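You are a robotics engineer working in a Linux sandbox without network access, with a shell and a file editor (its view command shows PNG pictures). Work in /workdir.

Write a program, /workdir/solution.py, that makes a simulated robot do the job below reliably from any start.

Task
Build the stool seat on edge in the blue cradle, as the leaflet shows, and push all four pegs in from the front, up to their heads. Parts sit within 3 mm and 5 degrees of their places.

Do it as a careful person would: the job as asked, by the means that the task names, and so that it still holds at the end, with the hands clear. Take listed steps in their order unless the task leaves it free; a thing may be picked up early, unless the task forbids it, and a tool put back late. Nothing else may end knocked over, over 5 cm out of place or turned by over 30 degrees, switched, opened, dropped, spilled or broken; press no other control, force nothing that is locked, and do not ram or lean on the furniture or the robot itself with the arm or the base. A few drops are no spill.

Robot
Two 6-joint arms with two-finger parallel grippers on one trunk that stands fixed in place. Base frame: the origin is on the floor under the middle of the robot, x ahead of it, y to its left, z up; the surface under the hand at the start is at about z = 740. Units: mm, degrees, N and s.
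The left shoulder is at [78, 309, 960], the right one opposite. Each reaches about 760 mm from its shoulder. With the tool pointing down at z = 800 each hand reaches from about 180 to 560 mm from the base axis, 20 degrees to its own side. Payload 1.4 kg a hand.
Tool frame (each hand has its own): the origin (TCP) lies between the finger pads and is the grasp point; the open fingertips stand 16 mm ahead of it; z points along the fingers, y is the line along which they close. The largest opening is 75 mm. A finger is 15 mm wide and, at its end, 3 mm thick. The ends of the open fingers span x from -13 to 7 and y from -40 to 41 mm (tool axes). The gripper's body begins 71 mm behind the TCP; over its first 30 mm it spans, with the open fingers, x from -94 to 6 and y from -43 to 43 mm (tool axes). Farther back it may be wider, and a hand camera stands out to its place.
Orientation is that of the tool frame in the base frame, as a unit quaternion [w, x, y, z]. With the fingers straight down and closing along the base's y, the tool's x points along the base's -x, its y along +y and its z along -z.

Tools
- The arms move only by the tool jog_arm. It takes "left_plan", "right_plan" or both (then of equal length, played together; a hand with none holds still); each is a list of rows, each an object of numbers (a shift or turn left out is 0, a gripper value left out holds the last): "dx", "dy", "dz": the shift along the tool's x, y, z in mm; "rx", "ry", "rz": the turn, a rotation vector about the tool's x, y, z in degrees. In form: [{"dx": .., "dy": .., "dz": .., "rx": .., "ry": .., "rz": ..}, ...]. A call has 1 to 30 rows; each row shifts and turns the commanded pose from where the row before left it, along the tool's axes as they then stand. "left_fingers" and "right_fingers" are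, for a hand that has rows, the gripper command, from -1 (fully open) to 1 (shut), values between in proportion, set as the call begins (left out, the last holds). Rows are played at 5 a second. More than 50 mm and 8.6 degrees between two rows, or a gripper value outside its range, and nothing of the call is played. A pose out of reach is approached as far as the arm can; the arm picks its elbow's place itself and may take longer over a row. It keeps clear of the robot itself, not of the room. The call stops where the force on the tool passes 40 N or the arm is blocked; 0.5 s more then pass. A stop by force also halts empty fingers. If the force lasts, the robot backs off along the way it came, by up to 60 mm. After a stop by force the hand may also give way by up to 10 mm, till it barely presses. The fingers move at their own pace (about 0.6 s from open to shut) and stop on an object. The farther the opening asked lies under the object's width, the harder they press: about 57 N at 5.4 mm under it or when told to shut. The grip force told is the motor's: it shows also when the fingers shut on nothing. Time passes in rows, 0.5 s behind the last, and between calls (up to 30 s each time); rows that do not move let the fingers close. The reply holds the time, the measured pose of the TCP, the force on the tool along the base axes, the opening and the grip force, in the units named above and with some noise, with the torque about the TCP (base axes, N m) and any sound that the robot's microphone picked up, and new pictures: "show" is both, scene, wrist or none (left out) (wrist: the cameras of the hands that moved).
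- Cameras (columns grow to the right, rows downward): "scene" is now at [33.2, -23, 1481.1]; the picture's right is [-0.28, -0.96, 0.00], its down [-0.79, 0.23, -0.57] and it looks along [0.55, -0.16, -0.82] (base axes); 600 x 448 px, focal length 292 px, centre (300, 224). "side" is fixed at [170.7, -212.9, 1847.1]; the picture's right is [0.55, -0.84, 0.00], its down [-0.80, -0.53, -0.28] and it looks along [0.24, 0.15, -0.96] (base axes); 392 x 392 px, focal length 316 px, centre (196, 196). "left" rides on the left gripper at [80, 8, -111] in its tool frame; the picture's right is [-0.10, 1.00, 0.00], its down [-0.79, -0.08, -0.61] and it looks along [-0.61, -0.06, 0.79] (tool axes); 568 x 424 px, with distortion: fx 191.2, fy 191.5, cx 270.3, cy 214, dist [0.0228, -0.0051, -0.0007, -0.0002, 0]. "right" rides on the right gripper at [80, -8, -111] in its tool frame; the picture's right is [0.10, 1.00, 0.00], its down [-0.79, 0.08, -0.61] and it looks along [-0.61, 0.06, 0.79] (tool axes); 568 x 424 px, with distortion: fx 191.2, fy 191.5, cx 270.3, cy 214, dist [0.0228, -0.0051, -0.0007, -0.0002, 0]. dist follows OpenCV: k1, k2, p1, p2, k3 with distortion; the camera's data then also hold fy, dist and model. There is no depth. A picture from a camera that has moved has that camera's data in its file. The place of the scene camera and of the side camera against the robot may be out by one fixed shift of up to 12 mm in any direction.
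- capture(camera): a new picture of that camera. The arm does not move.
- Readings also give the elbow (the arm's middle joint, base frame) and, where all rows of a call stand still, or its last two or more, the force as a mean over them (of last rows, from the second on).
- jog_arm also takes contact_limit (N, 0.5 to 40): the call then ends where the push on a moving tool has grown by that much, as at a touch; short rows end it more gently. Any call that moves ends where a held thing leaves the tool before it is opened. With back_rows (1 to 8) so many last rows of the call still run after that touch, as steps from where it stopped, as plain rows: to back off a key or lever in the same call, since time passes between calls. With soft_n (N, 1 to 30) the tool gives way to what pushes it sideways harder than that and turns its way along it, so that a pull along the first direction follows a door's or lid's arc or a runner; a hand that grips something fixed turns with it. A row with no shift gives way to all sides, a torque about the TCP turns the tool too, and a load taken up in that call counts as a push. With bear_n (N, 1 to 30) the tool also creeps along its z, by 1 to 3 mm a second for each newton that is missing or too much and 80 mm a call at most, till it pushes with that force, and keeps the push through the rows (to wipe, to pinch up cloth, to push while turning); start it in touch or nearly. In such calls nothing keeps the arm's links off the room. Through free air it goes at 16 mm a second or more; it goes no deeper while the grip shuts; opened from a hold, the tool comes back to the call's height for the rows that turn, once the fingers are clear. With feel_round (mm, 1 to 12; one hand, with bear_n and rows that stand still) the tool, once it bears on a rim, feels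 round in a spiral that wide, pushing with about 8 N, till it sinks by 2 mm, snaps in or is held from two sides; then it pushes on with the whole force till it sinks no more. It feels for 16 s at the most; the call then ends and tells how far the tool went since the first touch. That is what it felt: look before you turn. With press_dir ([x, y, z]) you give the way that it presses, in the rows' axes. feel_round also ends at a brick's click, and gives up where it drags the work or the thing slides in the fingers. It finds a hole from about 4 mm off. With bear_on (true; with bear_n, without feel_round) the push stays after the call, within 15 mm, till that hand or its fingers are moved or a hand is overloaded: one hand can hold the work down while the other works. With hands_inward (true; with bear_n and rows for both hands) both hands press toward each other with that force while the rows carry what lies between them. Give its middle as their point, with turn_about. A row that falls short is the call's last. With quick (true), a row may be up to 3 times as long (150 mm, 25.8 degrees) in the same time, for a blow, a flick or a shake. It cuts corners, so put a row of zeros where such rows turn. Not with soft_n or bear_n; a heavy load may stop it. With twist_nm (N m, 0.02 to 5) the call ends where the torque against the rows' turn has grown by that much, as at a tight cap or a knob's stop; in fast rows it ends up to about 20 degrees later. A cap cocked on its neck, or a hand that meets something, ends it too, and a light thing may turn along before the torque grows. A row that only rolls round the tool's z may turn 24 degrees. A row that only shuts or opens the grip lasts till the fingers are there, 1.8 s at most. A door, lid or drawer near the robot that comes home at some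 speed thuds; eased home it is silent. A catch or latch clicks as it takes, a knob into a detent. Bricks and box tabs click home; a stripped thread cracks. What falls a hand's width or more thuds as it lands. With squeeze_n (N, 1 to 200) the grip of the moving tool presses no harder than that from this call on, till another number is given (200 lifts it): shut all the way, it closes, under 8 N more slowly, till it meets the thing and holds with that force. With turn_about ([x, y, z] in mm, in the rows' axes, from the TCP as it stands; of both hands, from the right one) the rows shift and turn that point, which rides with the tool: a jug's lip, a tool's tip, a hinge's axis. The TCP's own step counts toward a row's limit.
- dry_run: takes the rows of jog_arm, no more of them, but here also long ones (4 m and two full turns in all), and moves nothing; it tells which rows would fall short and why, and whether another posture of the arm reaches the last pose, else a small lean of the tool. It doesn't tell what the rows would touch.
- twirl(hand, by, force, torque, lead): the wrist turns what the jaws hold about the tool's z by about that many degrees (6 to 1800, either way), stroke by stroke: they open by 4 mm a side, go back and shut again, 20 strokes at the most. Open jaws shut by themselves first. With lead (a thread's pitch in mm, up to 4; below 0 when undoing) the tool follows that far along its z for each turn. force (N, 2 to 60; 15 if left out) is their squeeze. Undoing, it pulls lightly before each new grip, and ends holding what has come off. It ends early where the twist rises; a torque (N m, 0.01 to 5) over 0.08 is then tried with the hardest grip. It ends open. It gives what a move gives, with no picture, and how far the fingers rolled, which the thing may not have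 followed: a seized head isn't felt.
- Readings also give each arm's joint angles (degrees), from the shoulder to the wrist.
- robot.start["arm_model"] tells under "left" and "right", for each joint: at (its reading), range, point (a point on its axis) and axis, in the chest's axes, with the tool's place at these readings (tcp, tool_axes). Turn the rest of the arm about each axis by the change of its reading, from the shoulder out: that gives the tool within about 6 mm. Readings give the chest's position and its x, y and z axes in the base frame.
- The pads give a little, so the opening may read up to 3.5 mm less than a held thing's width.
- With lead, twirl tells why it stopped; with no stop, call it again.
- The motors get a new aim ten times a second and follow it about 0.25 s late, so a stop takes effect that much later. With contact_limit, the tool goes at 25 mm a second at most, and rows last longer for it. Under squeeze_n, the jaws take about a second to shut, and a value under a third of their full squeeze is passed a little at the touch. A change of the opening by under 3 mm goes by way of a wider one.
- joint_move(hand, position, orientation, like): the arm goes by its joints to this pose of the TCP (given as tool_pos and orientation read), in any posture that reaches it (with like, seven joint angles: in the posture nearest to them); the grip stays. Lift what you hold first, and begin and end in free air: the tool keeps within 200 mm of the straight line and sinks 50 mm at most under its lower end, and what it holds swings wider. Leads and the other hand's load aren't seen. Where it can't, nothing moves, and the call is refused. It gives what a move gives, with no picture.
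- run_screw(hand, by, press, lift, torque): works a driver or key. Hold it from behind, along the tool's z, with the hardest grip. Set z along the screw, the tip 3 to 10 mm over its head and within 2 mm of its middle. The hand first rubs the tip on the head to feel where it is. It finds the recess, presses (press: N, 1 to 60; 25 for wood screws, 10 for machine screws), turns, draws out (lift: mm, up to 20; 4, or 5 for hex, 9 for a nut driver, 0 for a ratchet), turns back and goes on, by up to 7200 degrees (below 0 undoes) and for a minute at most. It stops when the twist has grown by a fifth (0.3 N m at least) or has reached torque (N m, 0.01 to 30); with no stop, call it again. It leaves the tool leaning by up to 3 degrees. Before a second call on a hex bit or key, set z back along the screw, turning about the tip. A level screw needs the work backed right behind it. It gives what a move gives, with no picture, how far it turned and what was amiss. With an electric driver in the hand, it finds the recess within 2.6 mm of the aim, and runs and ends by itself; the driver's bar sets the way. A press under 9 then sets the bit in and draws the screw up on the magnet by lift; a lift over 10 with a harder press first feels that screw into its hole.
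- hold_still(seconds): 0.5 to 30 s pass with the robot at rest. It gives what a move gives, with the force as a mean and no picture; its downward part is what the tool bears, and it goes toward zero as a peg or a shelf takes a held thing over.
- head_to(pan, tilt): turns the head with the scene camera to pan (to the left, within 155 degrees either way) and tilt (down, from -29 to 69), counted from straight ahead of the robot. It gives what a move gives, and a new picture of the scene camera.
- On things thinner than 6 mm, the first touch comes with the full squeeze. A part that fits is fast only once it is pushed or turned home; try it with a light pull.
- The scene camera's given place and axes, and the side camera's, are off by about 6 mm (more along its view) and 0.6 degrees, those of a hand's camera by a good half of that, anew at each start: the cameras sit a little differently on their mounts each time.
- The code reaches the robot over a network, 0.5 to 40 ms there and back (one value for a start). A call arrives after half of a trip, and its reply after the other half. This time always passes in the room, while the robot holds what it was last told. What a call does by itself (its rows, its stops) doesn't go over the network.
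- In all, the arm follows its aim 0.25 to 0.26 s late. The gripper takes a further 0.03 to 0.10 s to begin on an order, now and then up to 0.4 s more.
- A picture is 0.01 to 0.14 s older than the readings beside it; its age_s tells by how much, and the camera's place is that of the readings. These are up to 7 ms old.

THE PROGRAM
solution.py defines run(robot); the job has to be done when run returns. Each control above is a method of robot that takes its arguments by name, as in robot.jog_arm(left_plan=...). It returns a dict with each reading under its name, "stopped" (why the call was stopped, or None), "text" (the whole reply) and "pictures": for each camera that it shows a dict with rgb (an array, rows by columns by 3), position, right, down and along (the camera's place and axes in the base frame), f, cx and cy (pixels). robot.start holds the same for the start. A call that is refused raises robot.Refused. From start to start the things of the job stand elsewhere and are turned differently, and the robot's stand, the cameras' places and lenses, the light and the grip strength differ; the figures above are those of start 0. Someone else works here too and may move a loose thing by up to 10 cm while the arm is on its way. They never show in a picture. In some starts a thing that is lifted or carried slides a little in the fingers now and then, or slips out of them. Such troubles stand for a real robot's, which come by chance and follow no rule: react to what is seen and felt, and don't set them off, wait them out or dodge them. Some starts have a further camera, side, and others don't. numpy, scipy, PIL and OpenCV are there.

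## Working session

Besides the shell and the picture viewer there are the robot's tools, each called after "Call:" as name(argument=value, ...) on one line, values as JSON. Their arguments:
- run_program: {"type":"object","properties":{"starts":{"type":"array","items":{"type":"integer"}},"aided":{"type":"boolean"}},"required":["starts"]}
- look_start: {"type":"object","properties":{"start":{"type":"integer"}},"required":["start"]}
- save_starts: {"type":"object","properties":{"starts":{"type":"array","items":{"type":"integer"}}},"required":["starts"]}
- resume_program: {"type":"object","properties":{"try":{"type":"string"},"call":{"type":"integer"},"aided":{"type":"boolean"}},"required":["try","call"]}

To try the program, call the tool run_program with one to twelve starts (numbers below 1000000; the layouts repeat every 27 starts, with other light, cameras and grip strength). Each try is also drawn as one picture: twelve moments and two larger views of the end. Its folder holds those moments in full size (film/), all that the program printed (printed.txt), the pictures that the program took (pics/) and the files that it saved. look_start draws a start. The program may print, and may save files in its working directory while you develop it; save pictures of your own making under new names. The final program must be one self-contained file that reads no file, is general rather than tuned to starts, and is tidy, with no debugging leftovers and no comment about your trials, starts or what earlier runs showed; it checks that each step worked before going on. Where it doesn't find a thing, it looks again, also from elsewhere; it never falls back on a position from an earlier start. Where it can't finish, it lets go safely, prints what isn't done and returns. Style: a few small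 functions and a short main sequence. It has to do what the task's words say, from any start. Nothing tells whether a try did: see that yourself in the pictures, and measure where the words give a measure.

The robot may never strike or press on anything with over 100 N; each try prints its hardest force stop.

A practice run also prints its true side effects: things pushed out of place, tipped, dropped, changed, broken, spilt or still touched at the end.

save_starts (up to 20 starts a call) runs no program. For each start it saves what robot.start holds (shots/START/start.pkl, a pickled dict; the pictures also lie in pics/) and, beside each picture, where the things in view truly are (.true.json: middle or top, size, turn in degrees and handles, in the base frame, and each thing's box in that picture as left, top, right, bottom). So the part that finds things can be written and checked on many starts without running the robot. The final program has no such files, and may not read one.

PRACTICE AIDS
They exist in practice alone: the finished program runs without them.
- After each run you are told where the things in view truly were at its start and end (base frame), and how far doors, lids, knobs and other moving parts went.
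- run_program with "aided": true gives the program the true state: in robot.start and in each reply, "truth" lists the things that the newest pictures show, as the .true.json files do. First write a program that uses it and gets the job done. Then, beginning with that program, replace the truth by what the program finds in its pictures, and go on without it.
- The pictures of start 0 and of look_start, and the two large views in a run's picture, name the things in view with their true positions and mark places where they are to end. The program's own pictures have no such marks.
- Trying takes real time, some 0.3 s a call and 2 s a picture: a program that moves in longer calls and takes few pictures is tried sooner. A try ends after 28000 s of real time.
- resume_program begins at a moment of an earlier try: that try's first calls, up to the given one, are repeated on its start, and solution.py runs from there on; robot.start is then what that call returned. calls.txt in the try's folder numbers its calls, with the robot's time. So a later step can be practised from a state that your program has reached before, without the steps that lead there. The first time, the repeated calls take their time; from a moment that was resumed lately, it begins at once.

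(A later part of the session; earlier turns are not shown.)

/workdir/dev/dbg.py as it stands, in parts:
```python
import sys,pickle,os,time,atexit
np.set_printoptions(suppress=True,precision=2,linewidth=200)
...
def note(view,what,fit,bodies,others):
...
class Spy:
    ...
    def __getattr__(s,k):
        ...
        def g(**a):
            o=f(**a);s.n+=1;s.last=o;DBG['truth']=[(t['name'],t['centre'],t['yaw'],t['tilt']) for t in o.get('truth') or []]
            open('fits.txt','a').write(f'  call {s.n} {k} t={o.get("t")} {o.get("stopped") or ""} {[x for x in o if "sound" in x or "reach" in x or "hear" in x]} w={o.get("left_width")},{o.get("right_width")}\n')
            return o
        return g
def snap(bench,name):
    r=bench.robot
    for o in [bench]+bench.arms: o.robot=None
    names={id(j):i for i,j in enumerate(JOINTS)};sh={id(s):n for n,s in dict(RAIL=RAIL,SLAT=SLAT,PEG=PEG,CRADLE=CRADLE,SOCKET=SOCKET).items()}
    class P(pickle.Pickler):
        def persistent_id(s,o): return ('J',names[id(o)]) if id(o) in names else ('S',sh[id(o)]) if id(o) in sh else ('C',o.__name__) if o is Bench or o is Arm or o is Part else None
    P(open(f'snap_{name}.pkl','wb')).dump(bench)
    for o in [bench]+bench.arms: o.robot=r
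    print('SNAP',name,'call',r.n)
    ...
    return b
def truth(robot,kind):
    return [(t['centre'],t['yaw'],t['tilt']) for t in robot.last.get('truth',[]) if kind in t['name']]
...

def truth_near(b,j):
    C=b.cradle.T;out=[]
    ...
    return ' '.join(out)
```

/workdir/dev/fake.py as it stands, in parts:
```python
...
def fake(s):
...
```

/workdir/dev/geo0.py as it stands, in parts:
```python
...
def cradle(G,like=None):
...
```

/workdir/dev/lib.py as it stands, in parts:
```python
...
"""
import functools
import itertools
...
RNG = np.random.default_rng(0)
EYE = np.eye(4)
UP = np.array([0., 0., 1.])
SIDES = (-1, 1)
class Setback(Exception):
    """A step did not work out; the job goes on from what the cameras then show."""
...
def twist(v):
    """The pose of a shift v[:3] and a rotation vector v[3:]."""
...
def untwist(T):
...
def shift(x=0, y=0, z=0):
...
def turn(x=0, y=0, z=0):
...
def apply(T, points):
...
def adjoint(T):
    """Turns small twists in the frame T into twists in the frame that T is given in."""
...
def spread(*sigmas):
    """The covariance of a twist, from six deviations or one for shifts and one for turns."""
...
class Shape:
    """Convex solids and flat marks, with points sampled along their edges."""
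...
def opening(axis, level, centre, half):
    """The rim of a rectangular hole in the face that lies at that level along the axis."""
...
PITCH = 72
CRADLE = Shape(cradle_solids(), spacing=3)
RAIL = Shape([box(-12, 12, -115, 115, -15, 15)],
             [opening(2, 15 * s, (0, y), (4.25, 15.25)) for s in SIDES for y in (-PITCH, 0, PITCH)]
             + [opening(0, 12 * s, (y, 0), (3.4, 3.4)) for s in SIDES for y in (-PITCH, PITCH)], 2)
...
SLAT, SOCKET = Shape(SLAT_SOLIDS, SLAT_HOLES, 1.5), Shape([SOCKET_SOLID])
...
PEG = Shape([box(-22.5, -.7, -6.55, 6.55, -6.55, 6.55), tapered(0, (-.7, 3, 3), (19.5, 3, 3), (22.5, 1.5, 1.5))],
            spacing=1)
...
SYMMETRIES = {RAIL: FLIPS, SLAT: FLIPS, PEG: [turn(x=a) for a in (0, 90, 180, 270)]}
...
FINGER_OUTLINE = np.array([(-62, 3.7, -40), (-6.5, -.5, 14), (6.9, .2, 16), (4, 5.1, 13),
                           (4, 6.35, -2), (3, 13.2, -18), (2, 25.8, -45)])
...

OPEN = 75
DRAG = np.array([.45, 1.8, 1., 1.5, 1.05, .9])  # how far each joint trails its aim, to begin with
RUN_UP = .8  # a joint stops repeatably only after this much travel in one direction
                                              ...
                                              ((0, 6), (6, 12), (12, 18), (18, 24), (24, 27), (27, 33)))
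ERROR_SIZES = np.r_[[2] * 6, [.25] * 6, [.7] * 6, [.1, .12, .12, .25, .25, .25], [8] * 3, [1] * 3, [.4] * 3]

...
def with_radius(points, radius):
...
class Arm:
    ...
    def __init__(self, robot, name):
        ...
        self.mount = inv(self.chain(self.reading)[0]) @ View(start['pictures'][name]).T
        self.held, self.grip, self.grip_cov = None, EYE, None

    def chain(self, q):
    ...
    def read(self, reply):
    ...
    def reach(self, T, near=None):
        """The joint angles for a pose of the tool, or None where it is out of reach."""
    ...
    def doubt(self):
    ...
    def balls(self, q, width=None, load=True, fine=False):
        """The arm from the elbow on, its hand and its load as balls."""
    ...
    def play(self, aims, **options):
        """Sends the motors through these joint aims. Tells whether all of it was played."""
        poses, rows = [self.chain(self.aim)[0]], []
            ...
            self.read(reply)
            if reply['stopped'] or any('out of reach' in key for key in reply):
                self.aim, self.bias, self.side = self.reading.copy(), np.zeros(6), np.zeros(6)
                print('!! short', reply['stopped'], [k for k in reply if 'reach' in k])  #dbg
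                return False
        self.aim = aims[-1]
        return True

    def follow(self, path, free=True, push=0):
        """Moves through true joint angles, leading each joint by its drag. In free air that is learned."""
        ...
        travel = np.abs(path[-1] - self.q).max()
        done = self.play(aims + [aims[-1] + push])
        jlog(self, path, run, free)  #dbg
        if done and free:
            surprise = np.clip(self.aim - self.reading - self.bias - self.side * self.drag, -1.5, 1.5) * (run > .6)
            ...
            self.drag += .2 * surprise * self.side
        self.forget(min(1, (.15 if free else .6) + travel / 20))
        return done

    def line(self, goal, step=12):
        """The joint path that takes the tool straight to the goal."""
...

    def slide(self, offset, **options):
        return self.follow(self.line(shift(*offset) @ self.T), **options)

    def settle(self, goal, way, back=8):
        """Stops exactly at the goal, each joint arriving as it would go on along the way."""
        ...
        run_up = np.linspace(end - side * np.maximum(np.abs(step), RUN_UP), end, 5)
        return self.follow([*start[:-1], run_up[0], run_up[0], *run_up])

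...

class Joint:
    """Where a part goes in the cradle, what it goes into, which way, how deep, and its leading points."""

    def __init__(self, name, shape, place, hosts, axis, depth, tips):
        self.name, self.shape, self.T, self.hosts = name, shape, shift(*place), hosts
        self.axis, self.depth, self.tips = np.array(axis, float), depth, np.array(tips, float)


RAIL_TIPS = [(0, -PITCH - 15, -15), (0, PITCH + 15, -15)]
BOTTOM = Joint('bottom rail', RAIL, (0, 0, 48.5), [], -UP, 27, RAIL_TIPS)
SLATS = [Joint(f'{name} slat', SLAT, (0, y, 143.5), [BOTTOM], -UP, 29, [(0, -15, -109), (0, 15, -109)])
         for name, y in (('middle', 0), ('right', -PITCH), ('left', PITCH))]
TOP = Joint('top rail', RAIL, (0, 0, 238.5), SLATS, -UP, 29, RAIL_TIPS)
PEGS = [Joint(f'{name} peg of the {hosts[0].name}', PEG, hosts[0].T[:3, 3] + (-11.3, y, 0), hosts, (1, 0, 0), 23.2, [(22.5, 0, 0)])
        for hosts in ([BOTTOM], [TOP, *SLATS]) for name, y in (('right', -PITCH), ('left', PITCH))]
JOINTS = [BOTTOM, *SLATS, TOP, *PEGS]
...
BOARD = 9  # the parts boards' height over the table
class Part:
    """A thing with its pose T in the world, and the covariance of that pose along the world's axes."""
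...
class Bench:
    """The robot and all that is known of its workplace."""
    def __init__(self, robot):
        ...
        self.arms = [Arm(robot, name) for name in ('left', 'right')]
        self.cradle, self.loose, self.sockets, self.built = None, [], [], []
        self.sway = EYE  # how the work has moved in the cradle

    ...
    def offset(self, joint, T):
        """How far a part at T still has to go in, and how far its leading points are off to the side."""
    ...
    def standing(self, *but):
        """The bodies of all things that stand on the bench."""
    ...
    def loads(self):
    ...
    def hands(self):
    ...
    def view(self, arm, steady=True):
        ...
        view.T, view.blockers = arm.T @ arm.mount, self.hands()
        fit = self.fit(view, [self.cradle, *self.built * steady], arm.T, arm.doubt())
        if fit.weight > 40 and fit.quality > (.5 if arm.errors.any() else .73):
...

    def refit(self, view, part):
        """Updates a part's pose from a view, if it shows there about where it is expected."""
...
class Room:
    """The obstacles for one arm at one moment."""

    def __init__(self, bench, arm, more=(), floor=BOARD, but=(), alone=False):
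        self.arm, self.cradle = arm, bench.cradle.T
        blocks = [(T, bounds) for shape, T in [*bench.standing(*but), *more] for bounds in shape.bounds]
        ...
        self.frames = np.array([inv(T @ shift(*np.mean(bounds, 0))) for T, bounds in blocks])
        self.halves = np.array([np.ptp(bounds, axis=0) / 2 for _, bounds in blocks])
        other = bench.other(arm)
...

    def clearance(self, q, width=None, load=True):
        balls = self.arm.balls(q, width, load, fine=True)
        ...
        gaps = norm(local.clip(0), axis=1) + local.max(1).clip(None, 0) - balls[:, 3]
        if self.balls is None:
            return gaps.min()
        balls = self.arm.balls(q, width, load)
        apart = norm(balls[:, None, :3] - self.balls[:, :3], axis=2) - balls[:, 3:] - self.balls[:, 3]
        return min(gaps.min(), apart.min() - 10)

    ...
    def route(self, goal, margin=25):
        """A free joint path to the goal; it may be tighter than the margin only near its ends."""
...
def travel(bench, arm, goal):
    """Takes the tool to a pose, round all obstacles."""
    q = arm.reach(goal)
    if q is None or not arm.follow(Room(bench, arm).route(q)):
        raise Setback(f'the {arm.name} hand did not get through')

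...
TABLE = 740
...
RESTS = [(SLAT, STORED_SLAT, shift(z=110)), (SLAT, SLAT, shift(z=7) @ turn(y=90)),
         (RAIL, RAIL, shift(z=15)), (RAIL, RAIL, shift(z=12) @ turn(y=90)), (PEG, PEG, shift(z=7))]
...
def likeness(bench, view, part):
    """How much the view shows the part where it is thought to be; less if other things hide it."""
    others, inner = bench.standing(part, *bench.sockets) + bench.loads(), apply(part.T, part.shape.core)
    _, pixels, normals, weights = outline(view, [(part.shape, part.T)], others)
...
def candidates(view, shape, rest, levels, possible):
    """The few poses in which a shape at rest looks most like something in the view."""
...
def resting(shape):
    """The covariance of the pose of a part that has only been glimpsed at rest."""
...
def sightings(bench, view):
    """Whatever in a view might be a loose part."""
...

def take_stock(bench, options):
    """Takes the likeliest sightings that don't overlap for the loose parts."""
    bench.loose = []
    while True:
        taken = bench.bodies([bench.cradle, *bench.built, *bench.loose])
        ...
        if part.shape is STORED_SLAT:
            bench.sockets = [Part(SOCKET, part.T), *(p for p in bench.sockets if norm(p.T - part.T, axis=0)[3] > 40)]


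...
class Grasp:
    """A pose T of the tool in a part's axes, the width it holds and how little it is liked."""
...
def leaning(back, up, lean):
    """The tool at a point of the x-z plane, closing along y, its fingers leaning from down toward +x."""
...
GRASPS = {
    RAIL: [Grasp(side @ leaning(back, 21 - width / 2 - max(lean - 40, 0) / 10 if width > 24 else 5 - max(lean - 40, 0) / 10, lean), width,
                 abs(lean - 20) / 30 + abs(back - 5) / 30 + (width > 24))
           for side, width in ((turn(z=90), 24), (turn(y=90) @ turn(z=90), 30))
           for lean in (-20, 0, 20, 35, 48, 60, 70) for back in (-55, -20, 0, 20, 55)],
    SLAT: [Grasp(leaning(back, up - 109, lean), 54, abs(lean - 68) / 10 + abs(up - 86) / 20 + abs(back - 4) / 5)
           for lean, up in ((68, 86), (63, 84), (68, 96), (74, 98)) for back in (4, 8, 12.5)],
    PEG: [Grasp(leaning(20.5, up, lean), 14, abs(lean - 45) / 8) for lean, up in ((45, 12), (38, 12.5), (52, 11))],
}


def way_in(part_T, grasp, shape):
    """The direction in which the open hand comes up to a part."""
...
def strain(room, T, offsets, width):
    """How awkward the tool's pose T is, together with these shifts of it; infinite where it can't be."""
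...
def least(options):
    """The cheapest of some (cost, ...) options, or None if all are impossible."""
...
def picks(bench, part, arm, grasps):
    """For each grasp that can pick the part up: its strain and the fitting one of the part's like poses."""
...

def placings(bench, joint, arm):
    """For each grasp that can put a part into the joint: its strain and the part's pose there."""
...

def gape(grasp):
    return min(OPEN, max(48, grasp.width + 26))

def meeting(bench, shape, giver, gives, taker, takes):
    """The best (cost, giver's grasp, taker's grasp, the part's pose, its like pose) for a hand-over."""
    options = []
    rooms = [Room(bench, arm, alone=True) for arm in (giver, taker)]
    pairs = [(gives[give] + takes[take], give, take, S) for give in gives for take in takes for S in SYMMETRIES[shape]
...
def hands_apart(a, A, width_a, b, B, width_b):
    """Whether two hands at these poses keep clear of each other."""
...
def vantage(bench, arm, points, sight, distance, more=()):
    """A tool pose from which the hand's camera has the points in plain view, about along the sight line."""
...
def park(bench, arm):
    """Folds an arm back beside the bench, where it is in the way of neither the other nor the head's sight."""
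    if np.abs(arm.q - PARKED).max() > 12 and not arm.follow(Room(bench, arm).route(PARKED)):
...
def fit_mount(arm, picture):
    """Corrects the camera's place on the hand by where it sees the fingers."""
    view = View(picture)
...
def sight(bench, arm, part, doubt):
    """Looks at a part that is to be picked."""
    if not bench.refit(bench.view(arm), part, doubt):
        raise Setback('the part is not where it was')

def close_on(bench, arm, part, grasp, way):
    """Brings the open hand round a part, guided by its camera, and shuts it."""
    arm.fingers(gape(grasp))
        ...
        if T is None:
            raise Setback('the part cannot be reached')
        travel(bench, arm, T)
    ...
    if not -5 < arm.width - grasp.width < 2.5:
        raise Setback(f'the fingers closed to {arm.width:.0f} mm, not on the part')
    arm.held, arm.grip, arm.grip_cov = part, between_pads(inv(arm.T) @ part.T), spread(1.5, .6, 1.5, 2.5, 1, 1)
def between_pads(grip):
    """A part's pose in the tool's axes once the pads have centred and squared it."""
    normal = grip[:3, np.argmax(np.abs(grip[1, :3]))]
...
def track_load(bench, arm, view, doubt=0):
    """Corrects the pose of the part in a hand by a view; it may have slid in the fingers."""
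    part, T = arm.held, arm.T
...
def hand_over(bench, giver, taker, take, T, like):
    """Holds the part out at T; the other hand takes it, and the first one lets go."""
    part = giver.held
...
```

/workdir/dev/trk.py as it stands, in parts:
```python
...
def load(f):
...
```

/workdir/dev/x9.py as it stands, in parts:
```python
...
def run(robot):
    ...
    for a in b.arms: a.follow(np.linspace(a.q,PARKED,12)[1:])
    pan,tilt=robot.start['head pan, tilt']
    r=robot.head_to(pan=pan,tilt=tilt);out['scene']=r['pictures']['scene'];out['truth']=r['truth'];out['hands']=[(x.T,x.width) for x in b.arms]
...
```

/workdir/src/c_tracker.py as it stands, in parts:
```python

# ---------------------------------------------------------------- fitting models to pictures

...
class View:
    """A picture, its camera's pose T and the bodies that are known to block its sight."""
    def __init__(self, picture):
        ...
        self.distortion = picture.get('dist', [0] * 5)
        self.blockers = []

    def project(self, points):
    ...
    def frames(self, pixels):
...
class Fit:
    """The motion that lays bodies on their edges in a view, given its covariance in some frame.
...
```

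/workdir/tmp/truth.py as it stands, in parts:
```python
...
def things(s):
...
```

```bash
cd /workdir
python3 - <<'EOF'
def sub(f,a,b,n=1):
    s=open(f).read();assert a in s,(f,a);open(f,'w').write(s.replace(a,b) if n==0 else s.replace(a,b,n))
def cut(f,a,z,b):
    s=open(f).read();i=s.index(a);j=s.index(z,i) if z else len(s);open(f,'w').write(s[:i]+b+s[j:])
D='src/d_arm.py'
sub(D,"np.r_[[2] * 6, [.25] * 6,","np.r_[[1.5, 2, 2, 2.5, 2, 3], [.25] * 6,")
sub(D,"""        self.held, self.grip, self.grip_cov = None, EYE, None
""","""        self.held, self.grip, self.grip_cov = None, EYE, None  # the part in the hand, and its pose in the tool's axes
        self.way_out = None  # the shift that takes the hand clear of what it works on
""")
sub(D,'"""Sends the motors through these joint aims. Tells whether all of it was played."""','"""Sends the motors through these joint aims."""')
cut(D,"            if reply['stopped'] or any(","    def follow",'''            if reply['stopped'] or any('out of reach' in key for key in reply):
                self.aim, self.bias, self.side = self.reading.copy(), np.zeros(6), np.zeros(6)
                raise Setback(f"the {self.name} arm stopped: {reply['stopped'] or 'out of reach'}")
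        self.aim = aims[-1]
        if self.held and self.width < EMPTY:
            raise Setback(f'the {self.name} hand has lost its part')

''')
sub(D,"OPEN = 75\n","OPEN, EMPTY = 75, 6  # the widest opening, and one that is narrower than any part\n")
sub(D,"def follow(self, path, free=True, push=0):","def follow(self, path, free=True):")
sub(D,"        done = self.play(aims + [aims[-1] + push])\n","        self.play(aims + aims[-1:])\n")
sub(D,"        if done and free:","        if free:")
sub(D,"""travel / 20))
        return done
""","""travel / 20))
""")
cut(D,"    def slide(","    def settle",'''    def leave(self):
        """Takes the hand clear of what it works on, as far as it reaches."""
        offset, self.way_out = self.way_out, None
        for share in (1, .7, .4) if offset is not None else ():
            goal = shift(*share * offset) @ self.T
            if self.reach(goal, self.q) is not None:
                return self.follow(self.line(goal, 6), free=False)

''')
sub(D,"        return self.follow([*start[:-1]","        self.follow([*start[:-1]")

E='src/e_bench.py'
sub(E,"""        self.cradle, self.loose, self.sockets, self.built = None, [], [], []
""","""        self.cradle, self.loose, self.sockets = None, [], []
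        self.built = {}  # for each joint that holds its part: how far that still has to go in
        self.surveyed, self.setbacks = False, 0
""")
sub(E,"[self.cradle, *self.built * steady]","[self.cradle, *(self.built if steady else ())]")
sub(E,"def __init__(self, bench, arm, more=(), floor=BOARD, but=(), alone=False):\n        self.arm, self.cradle = arm, bench.cradle.T","def __init__(self, bench, arm, more=(), floor=BOARD, but=(), alone=False, slack=0):\n        self.arm, self.cradle = arm, bench.cradle.T")
sub(E,"np.array([np.ptp(bounds, axis=0) / 2 for _, bounds in blocks])","np.array([np.ptp(bounds, axis=0) / 2 - slack for _, bounds in blocks])")
cut(E,"    if q is None or not arm.follow",None,"""    if q is None:
        raise Setback(f'the {arm.name} hand does not reach far enough')
    arm.follow(Room(bench, arm).route(q))
""")
cut(E,"class Joint:","RAIL_TIPS =",'''class Joint:
    """Where a part goes in the cradle, what it goes into, which way, how deep, and its leading points."""

    def __init__(self, name, shape, place, hosts, axis, depth, tips):
        self.name, self.shape, self.T, self.hosts = name, shape, shift(*place), hosts
        self.axis, self.depth, self.tips = np.array(axis, float), depth, np.array(tips, float)


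HOME = 1.5  # a part that has less far to go than this is home
''')

F='src/f_finding.py'
sub(F,"bench.standing(part, *bench.sockets) + bench.loads()","bench.standing(part) + bench.loads()")
cut(F,"def take_stock","    while True",'''def take_stock(bench, views):
    """Takes the likeliest sightings that don't overlap for the loose parts."""
    bench.sockets = [socket for socket in bench.sockets if all(norm((part.T - socket.T)[:3, 3]) > 25 for part in bench.loose)]
    bench.loose = []
    for view in views:
        view.sightings = view.sightings or sightings(bench, view)
    options = [option for view in views for option in view.sightings]
''')
sub(F,"            bench.sockets = [Part(SOCKET, part.T), *(p for p in bench.sockets if norm(p.T - part.T, axis=0)[3] > 40)]\n","            bench.sockets.append(Part(SOCKET, part.T))\n")
sub('src/c_tracker.py',"        self.blockers = []\n","        self.blockers, self.sightings = [], None\n")

G='src/g_grasps.py'
sub(G,"""    PEG: [Grasp(leaning(20.5, up, lean), 14, abs(lean - 45) / 8) for lean, up in ((45, 12), (38, 12.5), (52, 11))],
}
""","""    PEG: [Grasp(leaning(20.5, up, lean), 14, abs(lean - 45) / 8) for lean, up in ((45, 12), (38, 12.5), (52, 11))]
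    + [Grasp(shift(x=-11.5) @ turn(z=heading) @ leaning(lean / 3.5, 12, lean), 14, 4) for heading, lean in ((0, 0), (0, 20), (180, 0), (180, 25), (180, 45))],
}
""")
cut(G,"def placings","def gape",'''def placings(bench, joint, arm, grasps, slack=0):
    """For each grasp that can put a part into the joint: its strain and the part's like pose there."""
    seat = bench.seat(joint)
    room = Room(bench, arm, more=[(joint.shape, seat)], floor=0, alone=True, slack=slack)
    back = -(joint.depth + 12) * bench.way(joint)
    found = {grasp: least((strain(room, seat @ S @ grasp.T, [back], grasp.width + 6), S)
                          for S in SYMMETRIES[joint.shape] if (seat @ S @ grasp.T)[2, 2] < -.15) for grasp in grasps}
    return {grasp: best for grasp, best in found.items() if best}


def costs(found):
    return {grasp: cost + grasp.cost for grasp, (cost, _) in found.items()}


''')
EOF
cat > src/h_steps.py <<'EOF'


# ---------------------------------------------------------------- looking round

PARKED = np.array([-38, 4, 96, 78, 90, -30])


def park(bench, arm):
    """Folds an arm back beside the bench, where it is in the way of neither the other nor the head's sight."""
    if np.abs(arm.q - PARKED).max() > 12:
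        arm.follow(Room(bench, arm).route(PARKED) if bench.cradle else np.linspace(arm.q, PARKED, 12)[1:])


def fit_mount(arm, picture):
    """Corrects the camera's place on the hand by where it sees the fingers."""
    view = View(picture)
    view.T = arm.mount
    fingers = Shape([], [((FINGER_OUTLINE + (0, arm.width / 2, 0)) * (1, s, 1), (1, 0, 0)) for s in SIDES], 1.5)
    fit = Fit(view, [(fingers, EYE)], arm.mount, spread(4, .3), guesses=400)
    if fit.quality > .55:
        arm.mount = inv(fit.move) @ arm.mount


def overview(bench):
    """Turns the head till it sees the cradle. Gives that view, set right by the cradle."""
    pan, tilt = bench.robot.start['head pan, tilt']
    for aside, lower in ((0, 0), (-20, 5), (20, -5), (-60, 0), (60, 0)):
        view = View(bench.robot.head_to(pan=pan + aside, tilt=min(tilt + lower, 68))['pictures']['scene'])
        view.blockers = bench.hands()
        poses = candidates(view, CRADLE, EYE, [TABLE], lambda points: norm(points[:, :2], axis=1) < 900)[:3]
        fits = [(Fit(view, [(CRADLE, T), *((joint.shape, T @ joint.T) for joint in bench.built)], T, spread(6, 6, 8, .5, .5, 1.5)), T) for T in poses]
        best = least((-fit.quality, fit.move @ T) for fit, T in fits if fit.quality > .62)
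        if best:
            x, y, _, _, _, yaw = untwist(best[1])
            if not bench.cradle or norm(untwist(inv(bench.cradle.T) @ shift(x, y, TABLE) @ turn(z=yaw)) * (1, 1, 1, 0, 0, 5)) > 20:
                bench.cradle = Part(CRADLE, shift(x, y, TABLE) @ turn(z=yaw))
            view.T = bench.cradle.T @ inv(best[1]) @ view.T
            return view
    raise Setback('the cradle is not to be seen')


def study_cradle(bench, arm):
    """Calibrates an arm by looking at the cradle from several sides."""
    for height, lean, heading, roll in ((210, 25, 1, 0), (130, 45, .3, 25), (150, 30, .8, -40), (100, 55, .7, 0)):
        towards = bench.cradle.T[:2, 3] - arm.pivots[0, :2]
        facing = shift(*bench.cradle.T[:3, 3]) @ turn(z=heading * np.degrees(np.arctan2(towards[1], towards[0])))
        T = next((T for back in (50, 90, 20, 130, 170, 210) for T in [facing @ leaning(back, height, lean) @ turn(z=roll)]
                  if strain(Room(bench, arm, floor=60), T, [], OPEN) < 2), None)
        if T is not None:
            travel(bench, arm, T)
            bench.view(arm)
    if not arm.errors.any():
        raise Setback(f'the {arm.name} camera does not find the cradle')


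def look_at(bench, arm, points, sight, distance):
    """Takes a hand's camera to where it sees the points, if there is such a place."""
    T = vantage(bench, arm, points, sight, distance)
    if T is not None:
        if arm.width < OPEN - 5:
            arm.fingers(OPEN)
        travel(bench, arm, T)
    return T is not None


def survey(bench):
    """Finds the loose parts anew: with the head, then with the hands' cameras, from further sides if need be."""
    for arm in bench.arms:
        park(bench, arm)
    views = [overview(bench)]
    take_stock(bench, views)
    for number, (arm, y) in enumerate(zip(bench.arms * 3, (230, -310, 100, -150, 380, -420))):
        if number > (1 if bench.setbacks < 2 else 3) and not any(map(bench.missing, SYMMETRIES)):
            break
        park(bench, bench.other(arm))
        if not arm.errors.any():
            study_cradle(bench, arm)
        points = apply(bench.cradle.T, [(x, y + aside, 25) for x in (-120, 0, 120) for aside in (-100, -30, 30, 100)])
        if look_at(bench, arm, points, bench.cradle.T[:3, :3] @ (.35, RNG.normal() * .15 * (number > 1) + .2 * (y == 230), -1), 320):
            views.append(bench.view(arm))
        if number:
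            take_stock(bench, views)
    bench.surveyed = True
    print('survey', len(views), *sorted(f"{'rsp'[[RAIL, SLAT, PEG].index(p.shape)]}{p.score:.2f}" for p in bench.loose))  #dbg


# ---------------------------------------------------------------- picking, handing over, laying down

def sight(bench, arm, part, sure=0):
    """Looks at a part that is to be picked."""
    view = bench.view(arm)
    found = bench.refit(view, part)
    log('sight', found, round(likeness(bench, view, part), 2), part.T[:3, 3], np.sqrt(np.diag(part.cov)))  #dbg
    if not found or (sure and likeness(bench, view, part) < sure):
        raise Setback('the part is not where it was')


def close_on(bench, arm, part, grasp, way):
    """Brings the open hand round a part, guided by its camera, and shuts it."""
    arm.fingers(gape(grasp))
    part.cov = part.cov + resting(part.shape) * np.diag((1, 1, .1, .3, .3, 1))
    for back, sure in ((90, .3), (40, 0)):
        T = next((T for k in (1, .7, .5) for T in [shift(*-k * back * way) @ part.T @ grasp.T]
                  if strain(Room(bench, arm), T, [], arm.width) < np.inf), None)
        if T is None:
            raise Setback('the part cannot be reached')
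        travel(bench, arm, T)
        sight(bench, arm, part, sure)
    arm.way_out = -55 * way
    for _ in range(3):
        arm.settle(part.T @ grasp.T, way)
        sight(bench, arm, part)
        miss = untwist(inv(part.T @ grasp.T) @ arm.T)
        log('miss', miss.round(1))  #dbg
        if norm(miss[:3] * (1, .6, 1)) < 2.7 and norm(miss[3:]) < 2:
            break
    arm.fingers(0)
    if not -5 < arm.width - grasp.width < 2.5:
        raise Setback(f'the fingers closed to {arm.width:.0f} mm, not on the part')
    arm.held, arm.grip, arm.grip_cov = part, between_pads(inv(arm.T) @ part.T), spread(1.5, .6, 1.5, 2.5, 1, 1)


def between_pads(grip):
    """A part's pose in the tool's axes once the pads have centred and squared it."""
    normal = grip[:3, np.argmax(np.abs(grip[1, :3]))]
    grip = turn(*np.degrees(np.cross(normal * np.sign(normal[1]), (0, 1, 0)))) @ grip
    return shift(y=-grip[1, 3]) @ grip


def track_load(bench, arm, view, doubt=0):
    """Corrects the pose of the part in a hand by a view; it may have slid in the fingers."""
    part, T = arm.held, arm.T
    for slip in (spread(.4, .2, .4, .4, .7, .3), spread(6, 1, 6, 2, 8, 2)):
        fit = Fit(view, [(part.shape, T @ arm.grip)], T, arm.grip_cov + slip + doubt, bench.standing())
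        note(view, 'held', fit, [(part.shape, fit.move @ T @ arm.grip)], bench.standing())  #dbg
        if fit.found:
            arm.grip, arm.grip_cov = twist(fit.twist) @ arm.grip, fit.cov
            return True
    return False


def pick(bench, arm, part, grasp, T):
    """Picks a part up; T is the one of its like poses that the grasp is meant for."""
    park(bench, bench.other(arm))
    part.T = T
    close_on(bench, arm, part, grasp, way_in(T, grasp, part.shape))
    bench.loose.remove(part)
    arm.way_out = 45 * UP
    arm.leave()
    track_load(bench, arm, bench.view(arm))
    log('picked', untwist(arm.grip @ grasp.T).round(1))  #dbg


def let_go(arm, way_out):
    arm.held, arm.way_out = None, way_out
    arm.fingers(arm.width + 11)
    arm.leave()


def hand_over(bench, giver, take, T, like):
    """Holds the part out at T; the other hand takes it, and the first one lets go."""
    part, taker = giver.held, bench.other(giver)
    park(bench, taker)
    travel(bench, giver, T @ inv(giver.grip))
    track_load(bench, giver, bench.view(giver))
    part.T, part.cov, giver.held = giver.T @ giver.grip @ like, spread(3, 1.5), None
    bench.loose.append(part)
    try:
        close_on(bench, taker, part, take, (part.T @ take.T)[:3, 2])
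    finally:
        bench.loose.remove(part)
        giver.held, giver.grip = part, inv(giver.T) @ part.T
    taker.way_out = None
    giver.held, giver.way_out = None, -50 * giver.T[:3, 2]
    giver.fingers(giver.width + 30)
    giver.leave()
    track_load(bench, taker, bench.view(taker))
    log('taken', untwist(taker.grip @ take.T).round(1))  #dbg
    park(bench, giver)


def lay_down(bench, arm, fitting):
    """Lays the held part on the bench, if possible so that it can be picked up in one of the fitting grasps."""
    part, room, options = arm.held, Room(bench, arm, floor=0, alone=True, slack=4), []
    rests = [rest for _, shape, rest in RESTS if shape is part.shape]
    for _ in range(3000):
        place = shift(*RNG.uniform((-150, -330), (60, 330))) @ turn(z=RNG.uniform(0, 360)) @ rests[RNG.integers(len(rests))]
        x, y, _ = apply(place, part.shape.points).T
        bare = np.abs(y).max() < 135
        T = bench.cradle.T @ shift(z=1 if bare else BOARD) @ place
        if x.min() < -175 or room.gap(with_radius(apply(shift(z=10) @ T, part.shape.points[::5]), 0), table=False) < 25:
            continue
        best = least((strain(room, T @ S @ inv(arm.grip), [45 * UP], arm.width + 12), T @ S)
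                     for S in SYMMETRIES[part.shape] if (T @ S @ inv(arm.grip))[2, 2] < -.3)
        if best:
            again = [cost + fitting[hand][grasp] for hand in bench.arms
                     for grasp, (cost, _) in picks(bench, Part(part.shape, T), hand, fitting[hand]).items()]
            options.append((best[0] + 3 * (not bare) + min([20, *again]), best[1]))
        if len(options) > 40:
            break
    if not options:
        raise Setback('there is no room to lay the part down')
    T = least(options)[1]
    log('lay', least(options)[0], untwist(inv(bench.cradle.T) @ T))  #dbg
    park(bench, bench.other(arm))
    travel(bench, arm, shift(z=35) @ T @ inv(arm.grip))
    track_load(bench, arm, bench.view(arm))
    arm.way_out = 45 * UP
    arm.settle(T @ inv(arm.grip), -UP)
    part.T, part.cov = T, resting(part.shape)
    bench.loose.append(part)
    let_go(arm, 55 * UP)


def takings(shape, giver, taker, fitting):
    """The grasps in which to take a part over: those that fit the joint, or else such that it can be handed back."""
    if shape is PEG:
        return {}
    return fitting[taker] or {grasp: grasp.cost + 3 for grasp in GRASPS[shape] if any(
        hands_apart(taker, grasp.T, gape(grasp), giver, S @ last.T, gape(last)) for last in fitting[giver] for S in SYMMETRIES[shape])}


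def best_pick(bench, shape, fitting):
    """The arm, part, grasp and like pose to pick with: straight for the joint, else for a hand-over, else anyhow."""
    found = {(arm, part): picks(bench, part, arm, GRASPS[shape]) for arm in bench.arms for part in bench.loose if part.shape is shape}
    best = least((cost + fitting[arm][grasp], arm, part, grasp) for (arm, part), some in found.items()
                 for grasp, (cost, _) in some.items() if grasp in fitting[arm])
    if not best:
        plans = {(arm, part): meeting(bench, shape, arm, costs(some), takings(shape, arm, bench.other(arm), fitting)) for (arm, part), some in found.items()}
        best = least((plan[0], *key, plan[1]) for key, plan in plans.items() if plan)
    best = best or least((cost, *key, grasp) for key, some in found.items() for grasp, cost in costs(some).items())
    if not best:
        raise Setback('no such part is within reach')
    log('pick', round(best[0], 1), best[1].name, best[2].T[:3, 3], untwist(best[3].T))  #dbg
    return *best[1:], found[best[1:3]][best[3]][1]


def fetch(bench, joint):
    """Gets a part into a hand so that it can be put into the joint. Gives that arm."""
    shape = joint.shape
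    fitting = {arm: costs(placings(bench, joint, arm, GRASPS[shape])) for arm in bench.arms}
    for _ in range(5):
        if not bench.loads():
            if not bench.surveyed:
                survey(bench)
            pick(bench, *best_pick(bench, shape, fitting))
        arm = next(arm for arm in bench.arms if arm.held)
        held = Grasp(inv(arm.grip), arm.width, 0)
        placing = placings(bench, joint, arm, [held], slack=4)
        if placing:
            arm.grip = arm.grip @ inv(placing[held][1])
            return arm
        plan = meeting(bench, shape, arm, {held: 0}, takings(shape, arm, bench.other(arm), fitting))
        if plan:
            hand_over(bench, arm, *plan[2:])
        else:
            lay_down(bench, arm, fitting)
    raise Setback('the part could not be got into a fitting grasp')
EOF
cat > src/i_joining.py <<'EOF'


# ---------------------------------------------------------------- putting in

def watch(bench, joint, arm):
    """Takes a hand's camera to where it sees the joint well. Tells whether there is such a place."""
    seat = bench.seat(joint)
    points = np.vstack([joint.tips - back * joint.axis for back in (24, 40, 60)])
    if joint.shape is PEG:
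        side = np.sign(apply(inv(seat), arm.pivots[0])[1])
        return look_at(bench, arm, apply(seat, points), seat[:3, :3] @ (.6, -side, -.4), 160)
    return look_at(bench, arm, apply(seat, points - (13, 0, 0)), seat[:3, :3] @ (1, 0, .15 if joint is TOP else -.6), 190)


def view_work(bench, joint, arm):
    """A new view from a hand's camera, and how the parts that a joint goes into have moved in it from their rest."""
    bench.sway = EYE
    view = bench.view(arm, steady=TOP not in joint.hosts)
    if not joint.hosts:
        return view, EYE
    A = adjoint(inv(arm.T) @ bench.seat(BOTTOM))
    play = spread(.7, .7, .2, .1, 2.5 if TOP in joint.hosts else .5, .3)
    fit = bench.fit(view, joint.hosts, arm.T, arm.doubt() + A @ play @ A.T)
    if not fit.found:
        raise Setback('the work is not to be seen in its place')
    return view, fit.move


def observe(bench, joint, arm, eyes):
    """Looks at the held part and at what it is to go into; gives how far it has to go, and how far it is off."""
    looks, seen = [view_work(bench, joint, eye) for eye in eyes], False
    bench.sway = looks[0][1]
    for eye, (view, sway) in zip(eyes, looks):
        view.T = bench.sway @ inv(sway) @ view.T
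        seen |= track_load(bench, arm, view, (eye is not arm) * arm.doubt())
        log('    ', eye.name[0], untwist(inv(bench.seat(joint)) @ arm.T @ arm.grip).round(1), np.round(bench.offset(joint, arm.T @ arm.grip), 1), 'sway', untwist(inv(bench.cradle.T @ joint.T) @ sway @ bench.cradle.T @ joint.T).round(1))  #dbg
    if not seen:
        raise Setback('the part is not to be seen in the hand')
    return bench.offset(joint, arm.T @ arm.grip)


def short_of(bench, joint, arm, togo):
    """The pose of the tool that leaves its part so far short of the seat."""
    return bench.seat(joint) @ shift(*-togo * joint.axis) @ inv(arm.grip)


def line_up(bench, joint, arm, eyes):
    """Brings the held part's leading end to rest right before its opening."""
    observe(bench, joint, arm, eyes)
    for attempt in range(7):
        arm.settle(short_of(bench, joint, arm, joint.depth + (7 if attempt == 0 else 4)), bench.way(joint))
        togo, aside = observe(bench, joint, arm, eyes)
        if aside < 1.1 + attempt / 10:
            break
    return togo


def shaken(path):
    """The joint path with a tremble that keeps the joints, and the parts that rub, from sticking."""
    return [q + s * RNG.choice(SIDES, 6) * (.1, .1, .15, .3, .3, .3) for q in path for s in SIDES] + [path[-1]] * 2


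def push_in(bench, joint, arm, eyes, togo):
    """Pushes the held part in, step by step, till it is home or goes no further."""
    stalls = 0
    for _ in range(14):
        path = arm.line(short_of(bench, joint, arm, max(togo - 7, -2) - 3 * stalls), 2.5)
        arm.follow(shaken(path) if stalls else path, free=False)
        before, togo = togo, observe(bench, joint, arm, eyes)[0]
        stalls = stalls + 1 if before - togo < 1.5 else 0
        log('  push', round(togo, 1), stalls, bench.robot.last[arm.name + '_ft_force'], truth_near(bench, joint))  #dbg
        if togo < HOME or stalls > (0 if togo < 10 else 2):
            break
    return togo


def gauge(bench, joint, eye):
    """Measures how far the part in a joint still has to go. Tells whether it was seen there."""
    togo = bench.built.pop(joint)
    try:
        view, bench.sway = view_work(bench, joint, eye)
        seat, along = bench.seat(joint), np.r_[joint.axis, 0, 0, 0]
        fits = [(Fit(view, [(joint.shape, T)], T, spread(.7, 1.2) + 25 * np.outer(along, along), bench.standing()), T)
                for T in (seat, seat @ shift(*-max(togo, 8) * joint.axis))]
        fit, T = max(fits, key=lambda option: option[0].quality)
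        note(view, 'gauge', fit, [(joint.shape, fit.move @ T)], bench.standing())  #dbg
        if fit.found:
            togo = bench.offset(joint, fit.move @ T)[0]
        log('  gauge', eye.name, round(fit.quality, 2), round(fit.weight), round(togo, 1), untwist(inv(seat) @ fit.move @ T).round(1), truth_near(bench, joint))  #dbg
        return fit.found
    finally:
        bench.built[joint], bench.sway = togo, EYE


def insert(bench, joint):
    """Fetches a part, lines it up, pushes it into the joint and lets go."""
    arm = fetch(bench, joint)
    other = bench.other(arm)
    park(bench, other)
    travel(bench, arm, short_of(bench, joint, arm, joint.depth + 25))
    eyes = [arm]
    if (joint is TOP or joint in PEGS) and watch(bench, joint, other):
        eyes = [other] if joint is TOP else [arm, other]
    arm.way_out = -45 * bench.way(joint)
    togo = push_in(bench, joint, arm, eyes, line_up(bench, joint, arm, eyes))
    if togo > (joint.depth - 1.5 if joint in SLATS else joint.depth - 10):
        raise Setback('the part did not go in')
    bench.built[joint] = max(togo, 2 * HOME)
    let_go(arm, -60 * arm.T[:3, 2] if joint in SLATS else -50 * bench.way(joint))
    gauge(bench, joint, eyes[-1])


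def prodding(bench, joint):
    """The arm and the tool's pose that set the shut fingertips on the part's back, when it is home."""
    back = {PEG: (-22.5, 0, 0), SLAT: (0, 0, 109), RAIL: (0, RNG.choice(SIDES) * PITCH / 2, 15)}[joint.shape]
    corner = shift(12 if joint.shape is PEG else -7, 0, -16)
    poses = [(abs(heading) / 20 + abs(lean - 55) / 10, bench.seat(joint) @ shift(*back) @ turn(z=heading) @ leaning(0, 0, lean) @ corner)
             for heading in (0, -20, 20) for lean in (55, 48, 62)]
    rooms = [Room(bench, arm, floor=0, but=[joint], alone=True) for arm in bench.arms]
    best = least((cost + strain(room, T, [-45 * bench.way(joint)], 0) + norm((room.arm.T - T)[:3, 3]) / 200, room.arm, T)
                 for room in rooms for cost, T in poses)
    if not best:
        raise Setback('no hand reaches the part')
    return best[1:]


def press_home(bench, joint):
    """Presses a part that stands proud home with the fingertips, while the other hand watches."""
    arm, T = prodding(bench, joint)
    eye, way = bench.other(arm), bench.way(joint)
    park(bench, eye)
    arm.fingers(0)
    travel(bench, arm, shift(*-(bench.built[joint] + 25) * way) @ T)
    bench.view(arm)
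    eye = eye if watch(bench, joint, eye) else arm
    if not gauge(bench, joint, eye):
        del bench.built[joint]
        raise Setback('the part is not in its joint')
    for beyond in (4, 9, 16):
        if bench.built[joint] < HOME:
            return
        arm.way_out = -(25 + beyond) * way
        arm.settle(shift(*-(bench.built[joint] + 5) * way) @ T, way)
        arm.follow(arm.line(shift(*beyond * way) @ T, 2), free=False)
        arm.leave()
        gauge(bench, joint, eye)
    if bench.built[joint] > HOME:
        raise Setback('the part does not go home')


# ---------------------------------------------------------------- the job

PATIENCE = 12  # setbacks


def back_off(bench):
    """After a setback: notes what the hands still hold and takes them clear."""
    bench.sway, bench.surveyed = EYE, False
    for arm in bench.arms:
        with contextlib.suppress(Setback):
            if arm.held:
                arm.fingers(0)
        if arm.width < EMPTY:
            arm.held = None
        with contextlib.suppress(Setback):
            if not arm.held and arm.way_out is not None:
                arm.fingers(arm.width + 20)
            arm.leave()


def unfinished(bench):
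    return [joint for joint in JOINTS if bench.built.get(joint, np.inf) > HOME]


def build(bench):
    """Works through the joints in their order, and goes on after setbacks."""
    while unfinished(bench) and bench.setbacks < PATIENCE:
        joint = unfinished(bench)[0]
        try:
            if not bench.cradle:
                survey(bench)
            log('##', joint.name, bench.built.get(joint))  #dbg
            snap(bench)  #dbg
            (press_home if joint in bench.built else insert)(bench, joint)
            print(joint.name[:1] + joint.name.split()[-2][:1] + joint.name.split()[1][:1], f'{bench.built[joint]:.1f}', end='; ')  #dbg
        except (Setback, bench.robot.Refused) as why:
            print(f'{joint.name}: {why}')
            log('!!', traceback.format_exc()[-900:])  #dbg
            bench.setbacks += 1
            back_off(bench)


def finish(bench):
    """Lays down what is still held, takes the hands clear and tells what isn't done."""
    for arm in bench.arms:
        with contextlib.suppress(Setback, bench.robot.Refused):
            if arm.held:
                lay_down(bench, arm, dict.fromkeys(bench.arms, {}))
    for arm in bench.arms:
        with contextlib.suppress(Setback, bench.robot.Refused):
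            park(bench, arm)
    left = ', '.join(joint.name for joint in unfinished(bench))
    print(f'Not done: {left}.' if left else 'The seat is built and all four pegs are home.')


def run(robot):
    bench = Bench(robot)
    for arm in bench.arms:
        fit_mount(arm, robot.start['pictures'][arm.name])
    build(bench)
    finish(bench)
EOF
python3 - <<'EOF'
def sub(f,a,b,n=1):
    s=open(f).read();assert a in s,(f,a);open(f,'w').write(s.replace(a,b) if n==0 else s.replace(a,b,n))
def cut(f,a,z,b):
    s=open(f).read();i=s.index(a);j=s.index(z,i) if z else len(s);open(f,'w').write(s[:i]+b+s[j:])
sub('src/a_geometry.py','import functools','import contextlib\nimport functools')
G='src/g_grasps.py'
sub(G,"def meeting(bench, shape, giver, gives, taker, takes):","def meeting(bench, shape, giver, gives, takes):")
sub(G,"    options = []\n    rooms =","    options, taker = [], bench.other(giver)\n    rooms =")
E='src/e_bench.py'
cut(E,"    def clearance","        if self.balls is None",'''    def gap(self, balls):
        """The least distance of the balls from the things."""
        local = np.abs(self.frames[:, :3, :3] @ balls[:, :3].T + self.frames[:, :3, 3:]) - self.halves[..., None]
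        return (norm(local.clip(0), axis=1) + local.max(1).clip(None, 0) - balls[:, 3]).min()

    def clearance(self, q, width=None, load=True):
        gap = self.gap(self.arm.balls(q, width, load, fine=True))
''')
sub(E,"            return gaps.min()\n","            return gap\n");sub(E,"min(gaps.min(), apart","min(gap, apart")
H='src/h_steps.py'
sub(H,"room.gap(with_radius(apply(shift(z=10) @ T, part.shape.points[::5]), 0), table=False) < 25","things.gap(with_radius(apply(T, part.shape.points[::5]), 0)) < 20")
sub(H,"    rests = [rest","    things = Room(bench, arm, floor=-50)\n    rests = [rest")
D='dev/dbg.py'
cut(D,"def snap","def truth(",'''def log(*a): print(*a,file=open('fits.txt','a'))
def snap(bench):
    r=bench.robot
    for o in [bench]+bench.arms: o.robot=None
    names={id(j):i for i,j in enumerate(JOINTS)};sh={id(s):n for n,s in dict(RAIL=RAIL,SLAT=SLAT,PEG=PEG,CRADLE=CRADLE,SOCKET=SOCKET).items()}
    class P(pickle.Pickler):
        def persistent_id(s,o): return ('J',names[id(o)]) if id(o) in names else ('S',sh[id(o)]) if id(o) in sh else ('C',o.__name__) if o is Bench or o is Arm or o is Part else None
    P(open(f'snap_{r.n}.pkl','wb')).dump(bench)
    for o in [bench]+bench.arms: o.robot=r
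    log('SNAP call',r.n)
def unsnap(f,robot):
    class U(pickle.Unpickler):
        def persistent_load(s,k): return JOINTS[k[1]] if k[0]=='J' else globals()[k[1]]
    b=U(open(f,'rb')).load()
    for o in [b]+b.arms: o.robot=robot
    return b
''')
cut(D,"def truth(","def truth_near","")
sub(D,"import sys,pickle,os,time,atexit","import sys,pickle,os,time,atexit,traceback")
sub(D,"w={o.get(\"left_width\")},{o.get(\"right_width\")}\\n')","w={o.get(\"left_width\")},{o.get(\"right_width\")} {[o[x] for x in o if \"sound\" in x] or \"\"}\\n')")
open(D,'a').write('''
plain_run=run
def run(robot): plain_run(Spy(robot))
''')
EOF
python3 dev/build.py dbg && cat > tmp/plan.py <<'EOF'
import sys,time;sys.path[:0]=['/workdir/dev','/workdir/tmp']
import lib
from fake import *
lib.log=lambda *a:None
def job(s):
    b=fake(s);out=[];t=time.time()
    for a in b.arms: a.reading=PARKED.astype(float)
    for j in JOINTS:
        fit={a:costs(placings(b,j,a,GRASPS[j.shape])) for a in b.arms};txt=''.join(a.name[0].upper() for a in b.arms if fit[a])+':'
        try: a,p,g,T=best_pick(b,j.shape,fit)
        except Setback: out.append(txt+'NOPICK');b.built[j]=0;continue
        c=picks(b,p,a,[g])[g][0];b.loose.remove(p);txt+=a.name[0]+f'{c:.0f}'
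        for k in range(3):
            h=Grasp(g.T@twist(RNG.normal(size=6)*[1.5,0,1.5,0,1.5,0]),g.width,0);pl=placings(b,j,a,[h],4)
            if pl: txt+=f'+{pl[h][0]:.0f}';break
            plan=meeting(b,j.shape,a,{h:0},takings(j.shape,a,b.other(a),fit))
            if not plan: txt+='LAY';break
            a=b.other(a);g=plan[2];txt+=f'>{plan[0]:.0f}'
        else: txt+='LOOP'
        out.append(txt);b.built[j]=0
    pr=[]
    for j in JOINTS:
        try: pr.append(prodding(b,j)[0].name[0])
        except Setback: pr.append('-')
    return f'{s} {time.time()-t:.0f}s '+' '.join(out)+' '+''.join(pr)
if __name__=='__main__':
    from multiprocessing import Pool
    for r in Pool(2).imap(job,list(map(int,sys.argv[1:])) or range(27)): print(r,flush=True)
EOF
export OMP_NUM_THREADS=1 OPENBLAS_NUM_THREADS=1; time python3 tmp/plan.py
```

```text
0 5s LR:r0+0 LR:r2+0 LR:l0+0 LR:l0+0 LR:r0>3+0 R:r0+0 LR:l0+0 R:r0+0 LR:r0+0 ----rrrrr
1 3s LR:r0+0 LR:l2+0 LR:l1+0 LR:l0+0 LR:r0+2 LR:r0+0 LR:l0+0 LR:r0+0 LR:l0+0 ----lrlrl
2 6s LR:r0+0 LR:l2+0 LR:l1+0 LR:l0+0 LR:r0>3+1 R:r0+0 LR:r0+1 R:r0+0 LR:l0+0 ----rrrrr
3 3s R:r0+0 LR:l0+0 LR:l0+1 LR:l0+0 R:r1+1 R:r0+2 LR:r0+0 R:r0LAY R:NOPICK ----rrrrr
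4 5s LR:r0+0 LR:l2+0 LR:l1+0 LR:l0+0 LR:r0>3+1 LR:l0+0 LR:l0+0 LR:r0+0 L:l0+0 ----lllll
5 4s LR:r0+0 LR:r0+0 LR:r1+0 LR:l0+0 LR:r0>3+0 R:r0+0 LR:r0+0 R:r0+0 LR:l0+0 ----rrrrr
6 3s LR:r0+0 LR:NOPICK LR:NOPICK LR:NOPICK LR:r0+3 LR:r0+0 LR:l0+0 LR:r0+0 LR:l0+0 ----lrlrl
7 3s LR:r0+0 LR:NOPICK LR:NOPICK LR:NOPICK LR:r0+2 LR:r0+0 LR:l0+0 LR:r0+0 LR:l0+0 ----rrlrl
8 3s LR:r0+0 LR:l2+0 LR:l0+0 LR:l0+0 LR:r0+4 LR:r0+0 LR:l0+0 LR:r0+0 LR:l0+0 ----rrlrl
9 4s LR:r0+0 LR:l2+0 LR:l0+0 LR:l0+0 LR:r0>4+0 R:r0+0 LR:l0+1 R:r0+0 LR:l0+0 ----rrlrl
10 4s LR:r0+0 LR:r1+0 LR:l1+0 LR:l0+0 LR:r0>4+1 R:r0+0 LR:r0+0 R:r0+0 LR:l0+0 ----rrlrl
11 4s LR:r0+0 LR:l2+0 LR:l1+0 LR:l0+0 LR:r1>2+0 LR:l0+0 LR:r0+0 LR:r0+0 L:l0+0 ----lrlrl
12 3s LR:r0+0 LR:l2+0 LR:l0+0 LR:l0+0 LR:r0+3 LR:r0+0 LR:l0+0 LR:r0+0 LR:l0+0 ----rrlrl
13 3s LR:r0+0 LR:l2+0 LR:l1+0 LR:l0+0 LR:r0+3 LR:r0+0 LR:l0+0 LR:r0+0 LR:l0+0 ----lrlrl
14 3s LR:r0+0 LR:l2+0 LR:l1+0 LR:l0+0 LR:r0+2 LR:r0+0 LR:l0+0 R:r0+0 LR:l0+0 ----rrlrl
15 5s LR:r0+0 LR:l2+0 LR:l0+0 LR:l0+0 LR:r1>3+1 LR:l0+0 LR:l0+0 LR:l0+0 L:r0LAY ----lllll
16 3s LR:r0+0 LR:NOPICK LR:NOPICK LR:NOPICK LR:r0+3 LR:r0+0 LR:r0+0 R:r0+0 LR:l0+0 ----rrlrl
17 3s LR:r0+0 LR:r1+0 LR:l1+0 LR:l0+0 LR:r0+4 LR:r0+0 LR:l0+0 LR:r0+0 LR:l0+0 ----lrlrl
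18 3s LR:r0+0 LR:l2+0 LR:l1+0 LR:l0+0 LR:r0+2 LR:r0+0 LR:l0+0 LR:r0+0 LR:l0+0 ----rrlrl
19 3s LR:r0+0 LR:r1+0 LR:l2+0 LR:l0+0 LR:r0+3 LR:r0+0 LR:r0+0 R:r0+0 LR:l0+0 ----rrlrl
20 3s LR:r0+0 LR:l2+0 LR:l1+0 LR:l0+0 LR:l0+3 LR:r0+0 LR:l0+0 LR:r0+0 LR:l0+0 ----rrlrl
21 5s LR:r0+0 LR:NOPICK LR:NOPICK LR:NOPICK LR:r0>3+1 LR:l0+0 LR:l0+0 LR:r0+0 L:l0+0 ----lllll
22 4s LR:r0+0 LR:l1+0 LR:l0+0 LR:l0+0 LR:r0>2+0 LR:l0+0 LR:l0+0 LR:r0+0 L:r0LAY ----lrlrl
23 3s LR:r0+0 LR:l2+0 LR:l1+0 LR:l0+0 LR:r0>3+0 LR:r0+0 LR:l0+0 LR:r0+0 LR:l0+0 ----lrlrl
24 3s LR:r0+0 LR:NOPICK LR:NOPICK LR:NOPICK LR:r0+2 LR:r0+0 LR:l0+0 LR:r0+0 LR:l0+0 ----lrlrl
25 3s LR:r0+0 LR:l2+0 LR:l1+0 LR:l0+0 LR:r0+3 LR:r0+0 LR:l0+0 LR:r0+0 LR:l0+0 ----rrlrl
26 5s LR:r0+0 LR:l2+0 LR:l1+0 LR:l0+0 LR:r0>3+1 LR:l0+0 LR:l0+0 LR:r0+0 L:l0+0 ----lllll
real	0m51.893s
user	1m40.039s
sys	0m0.250s
```

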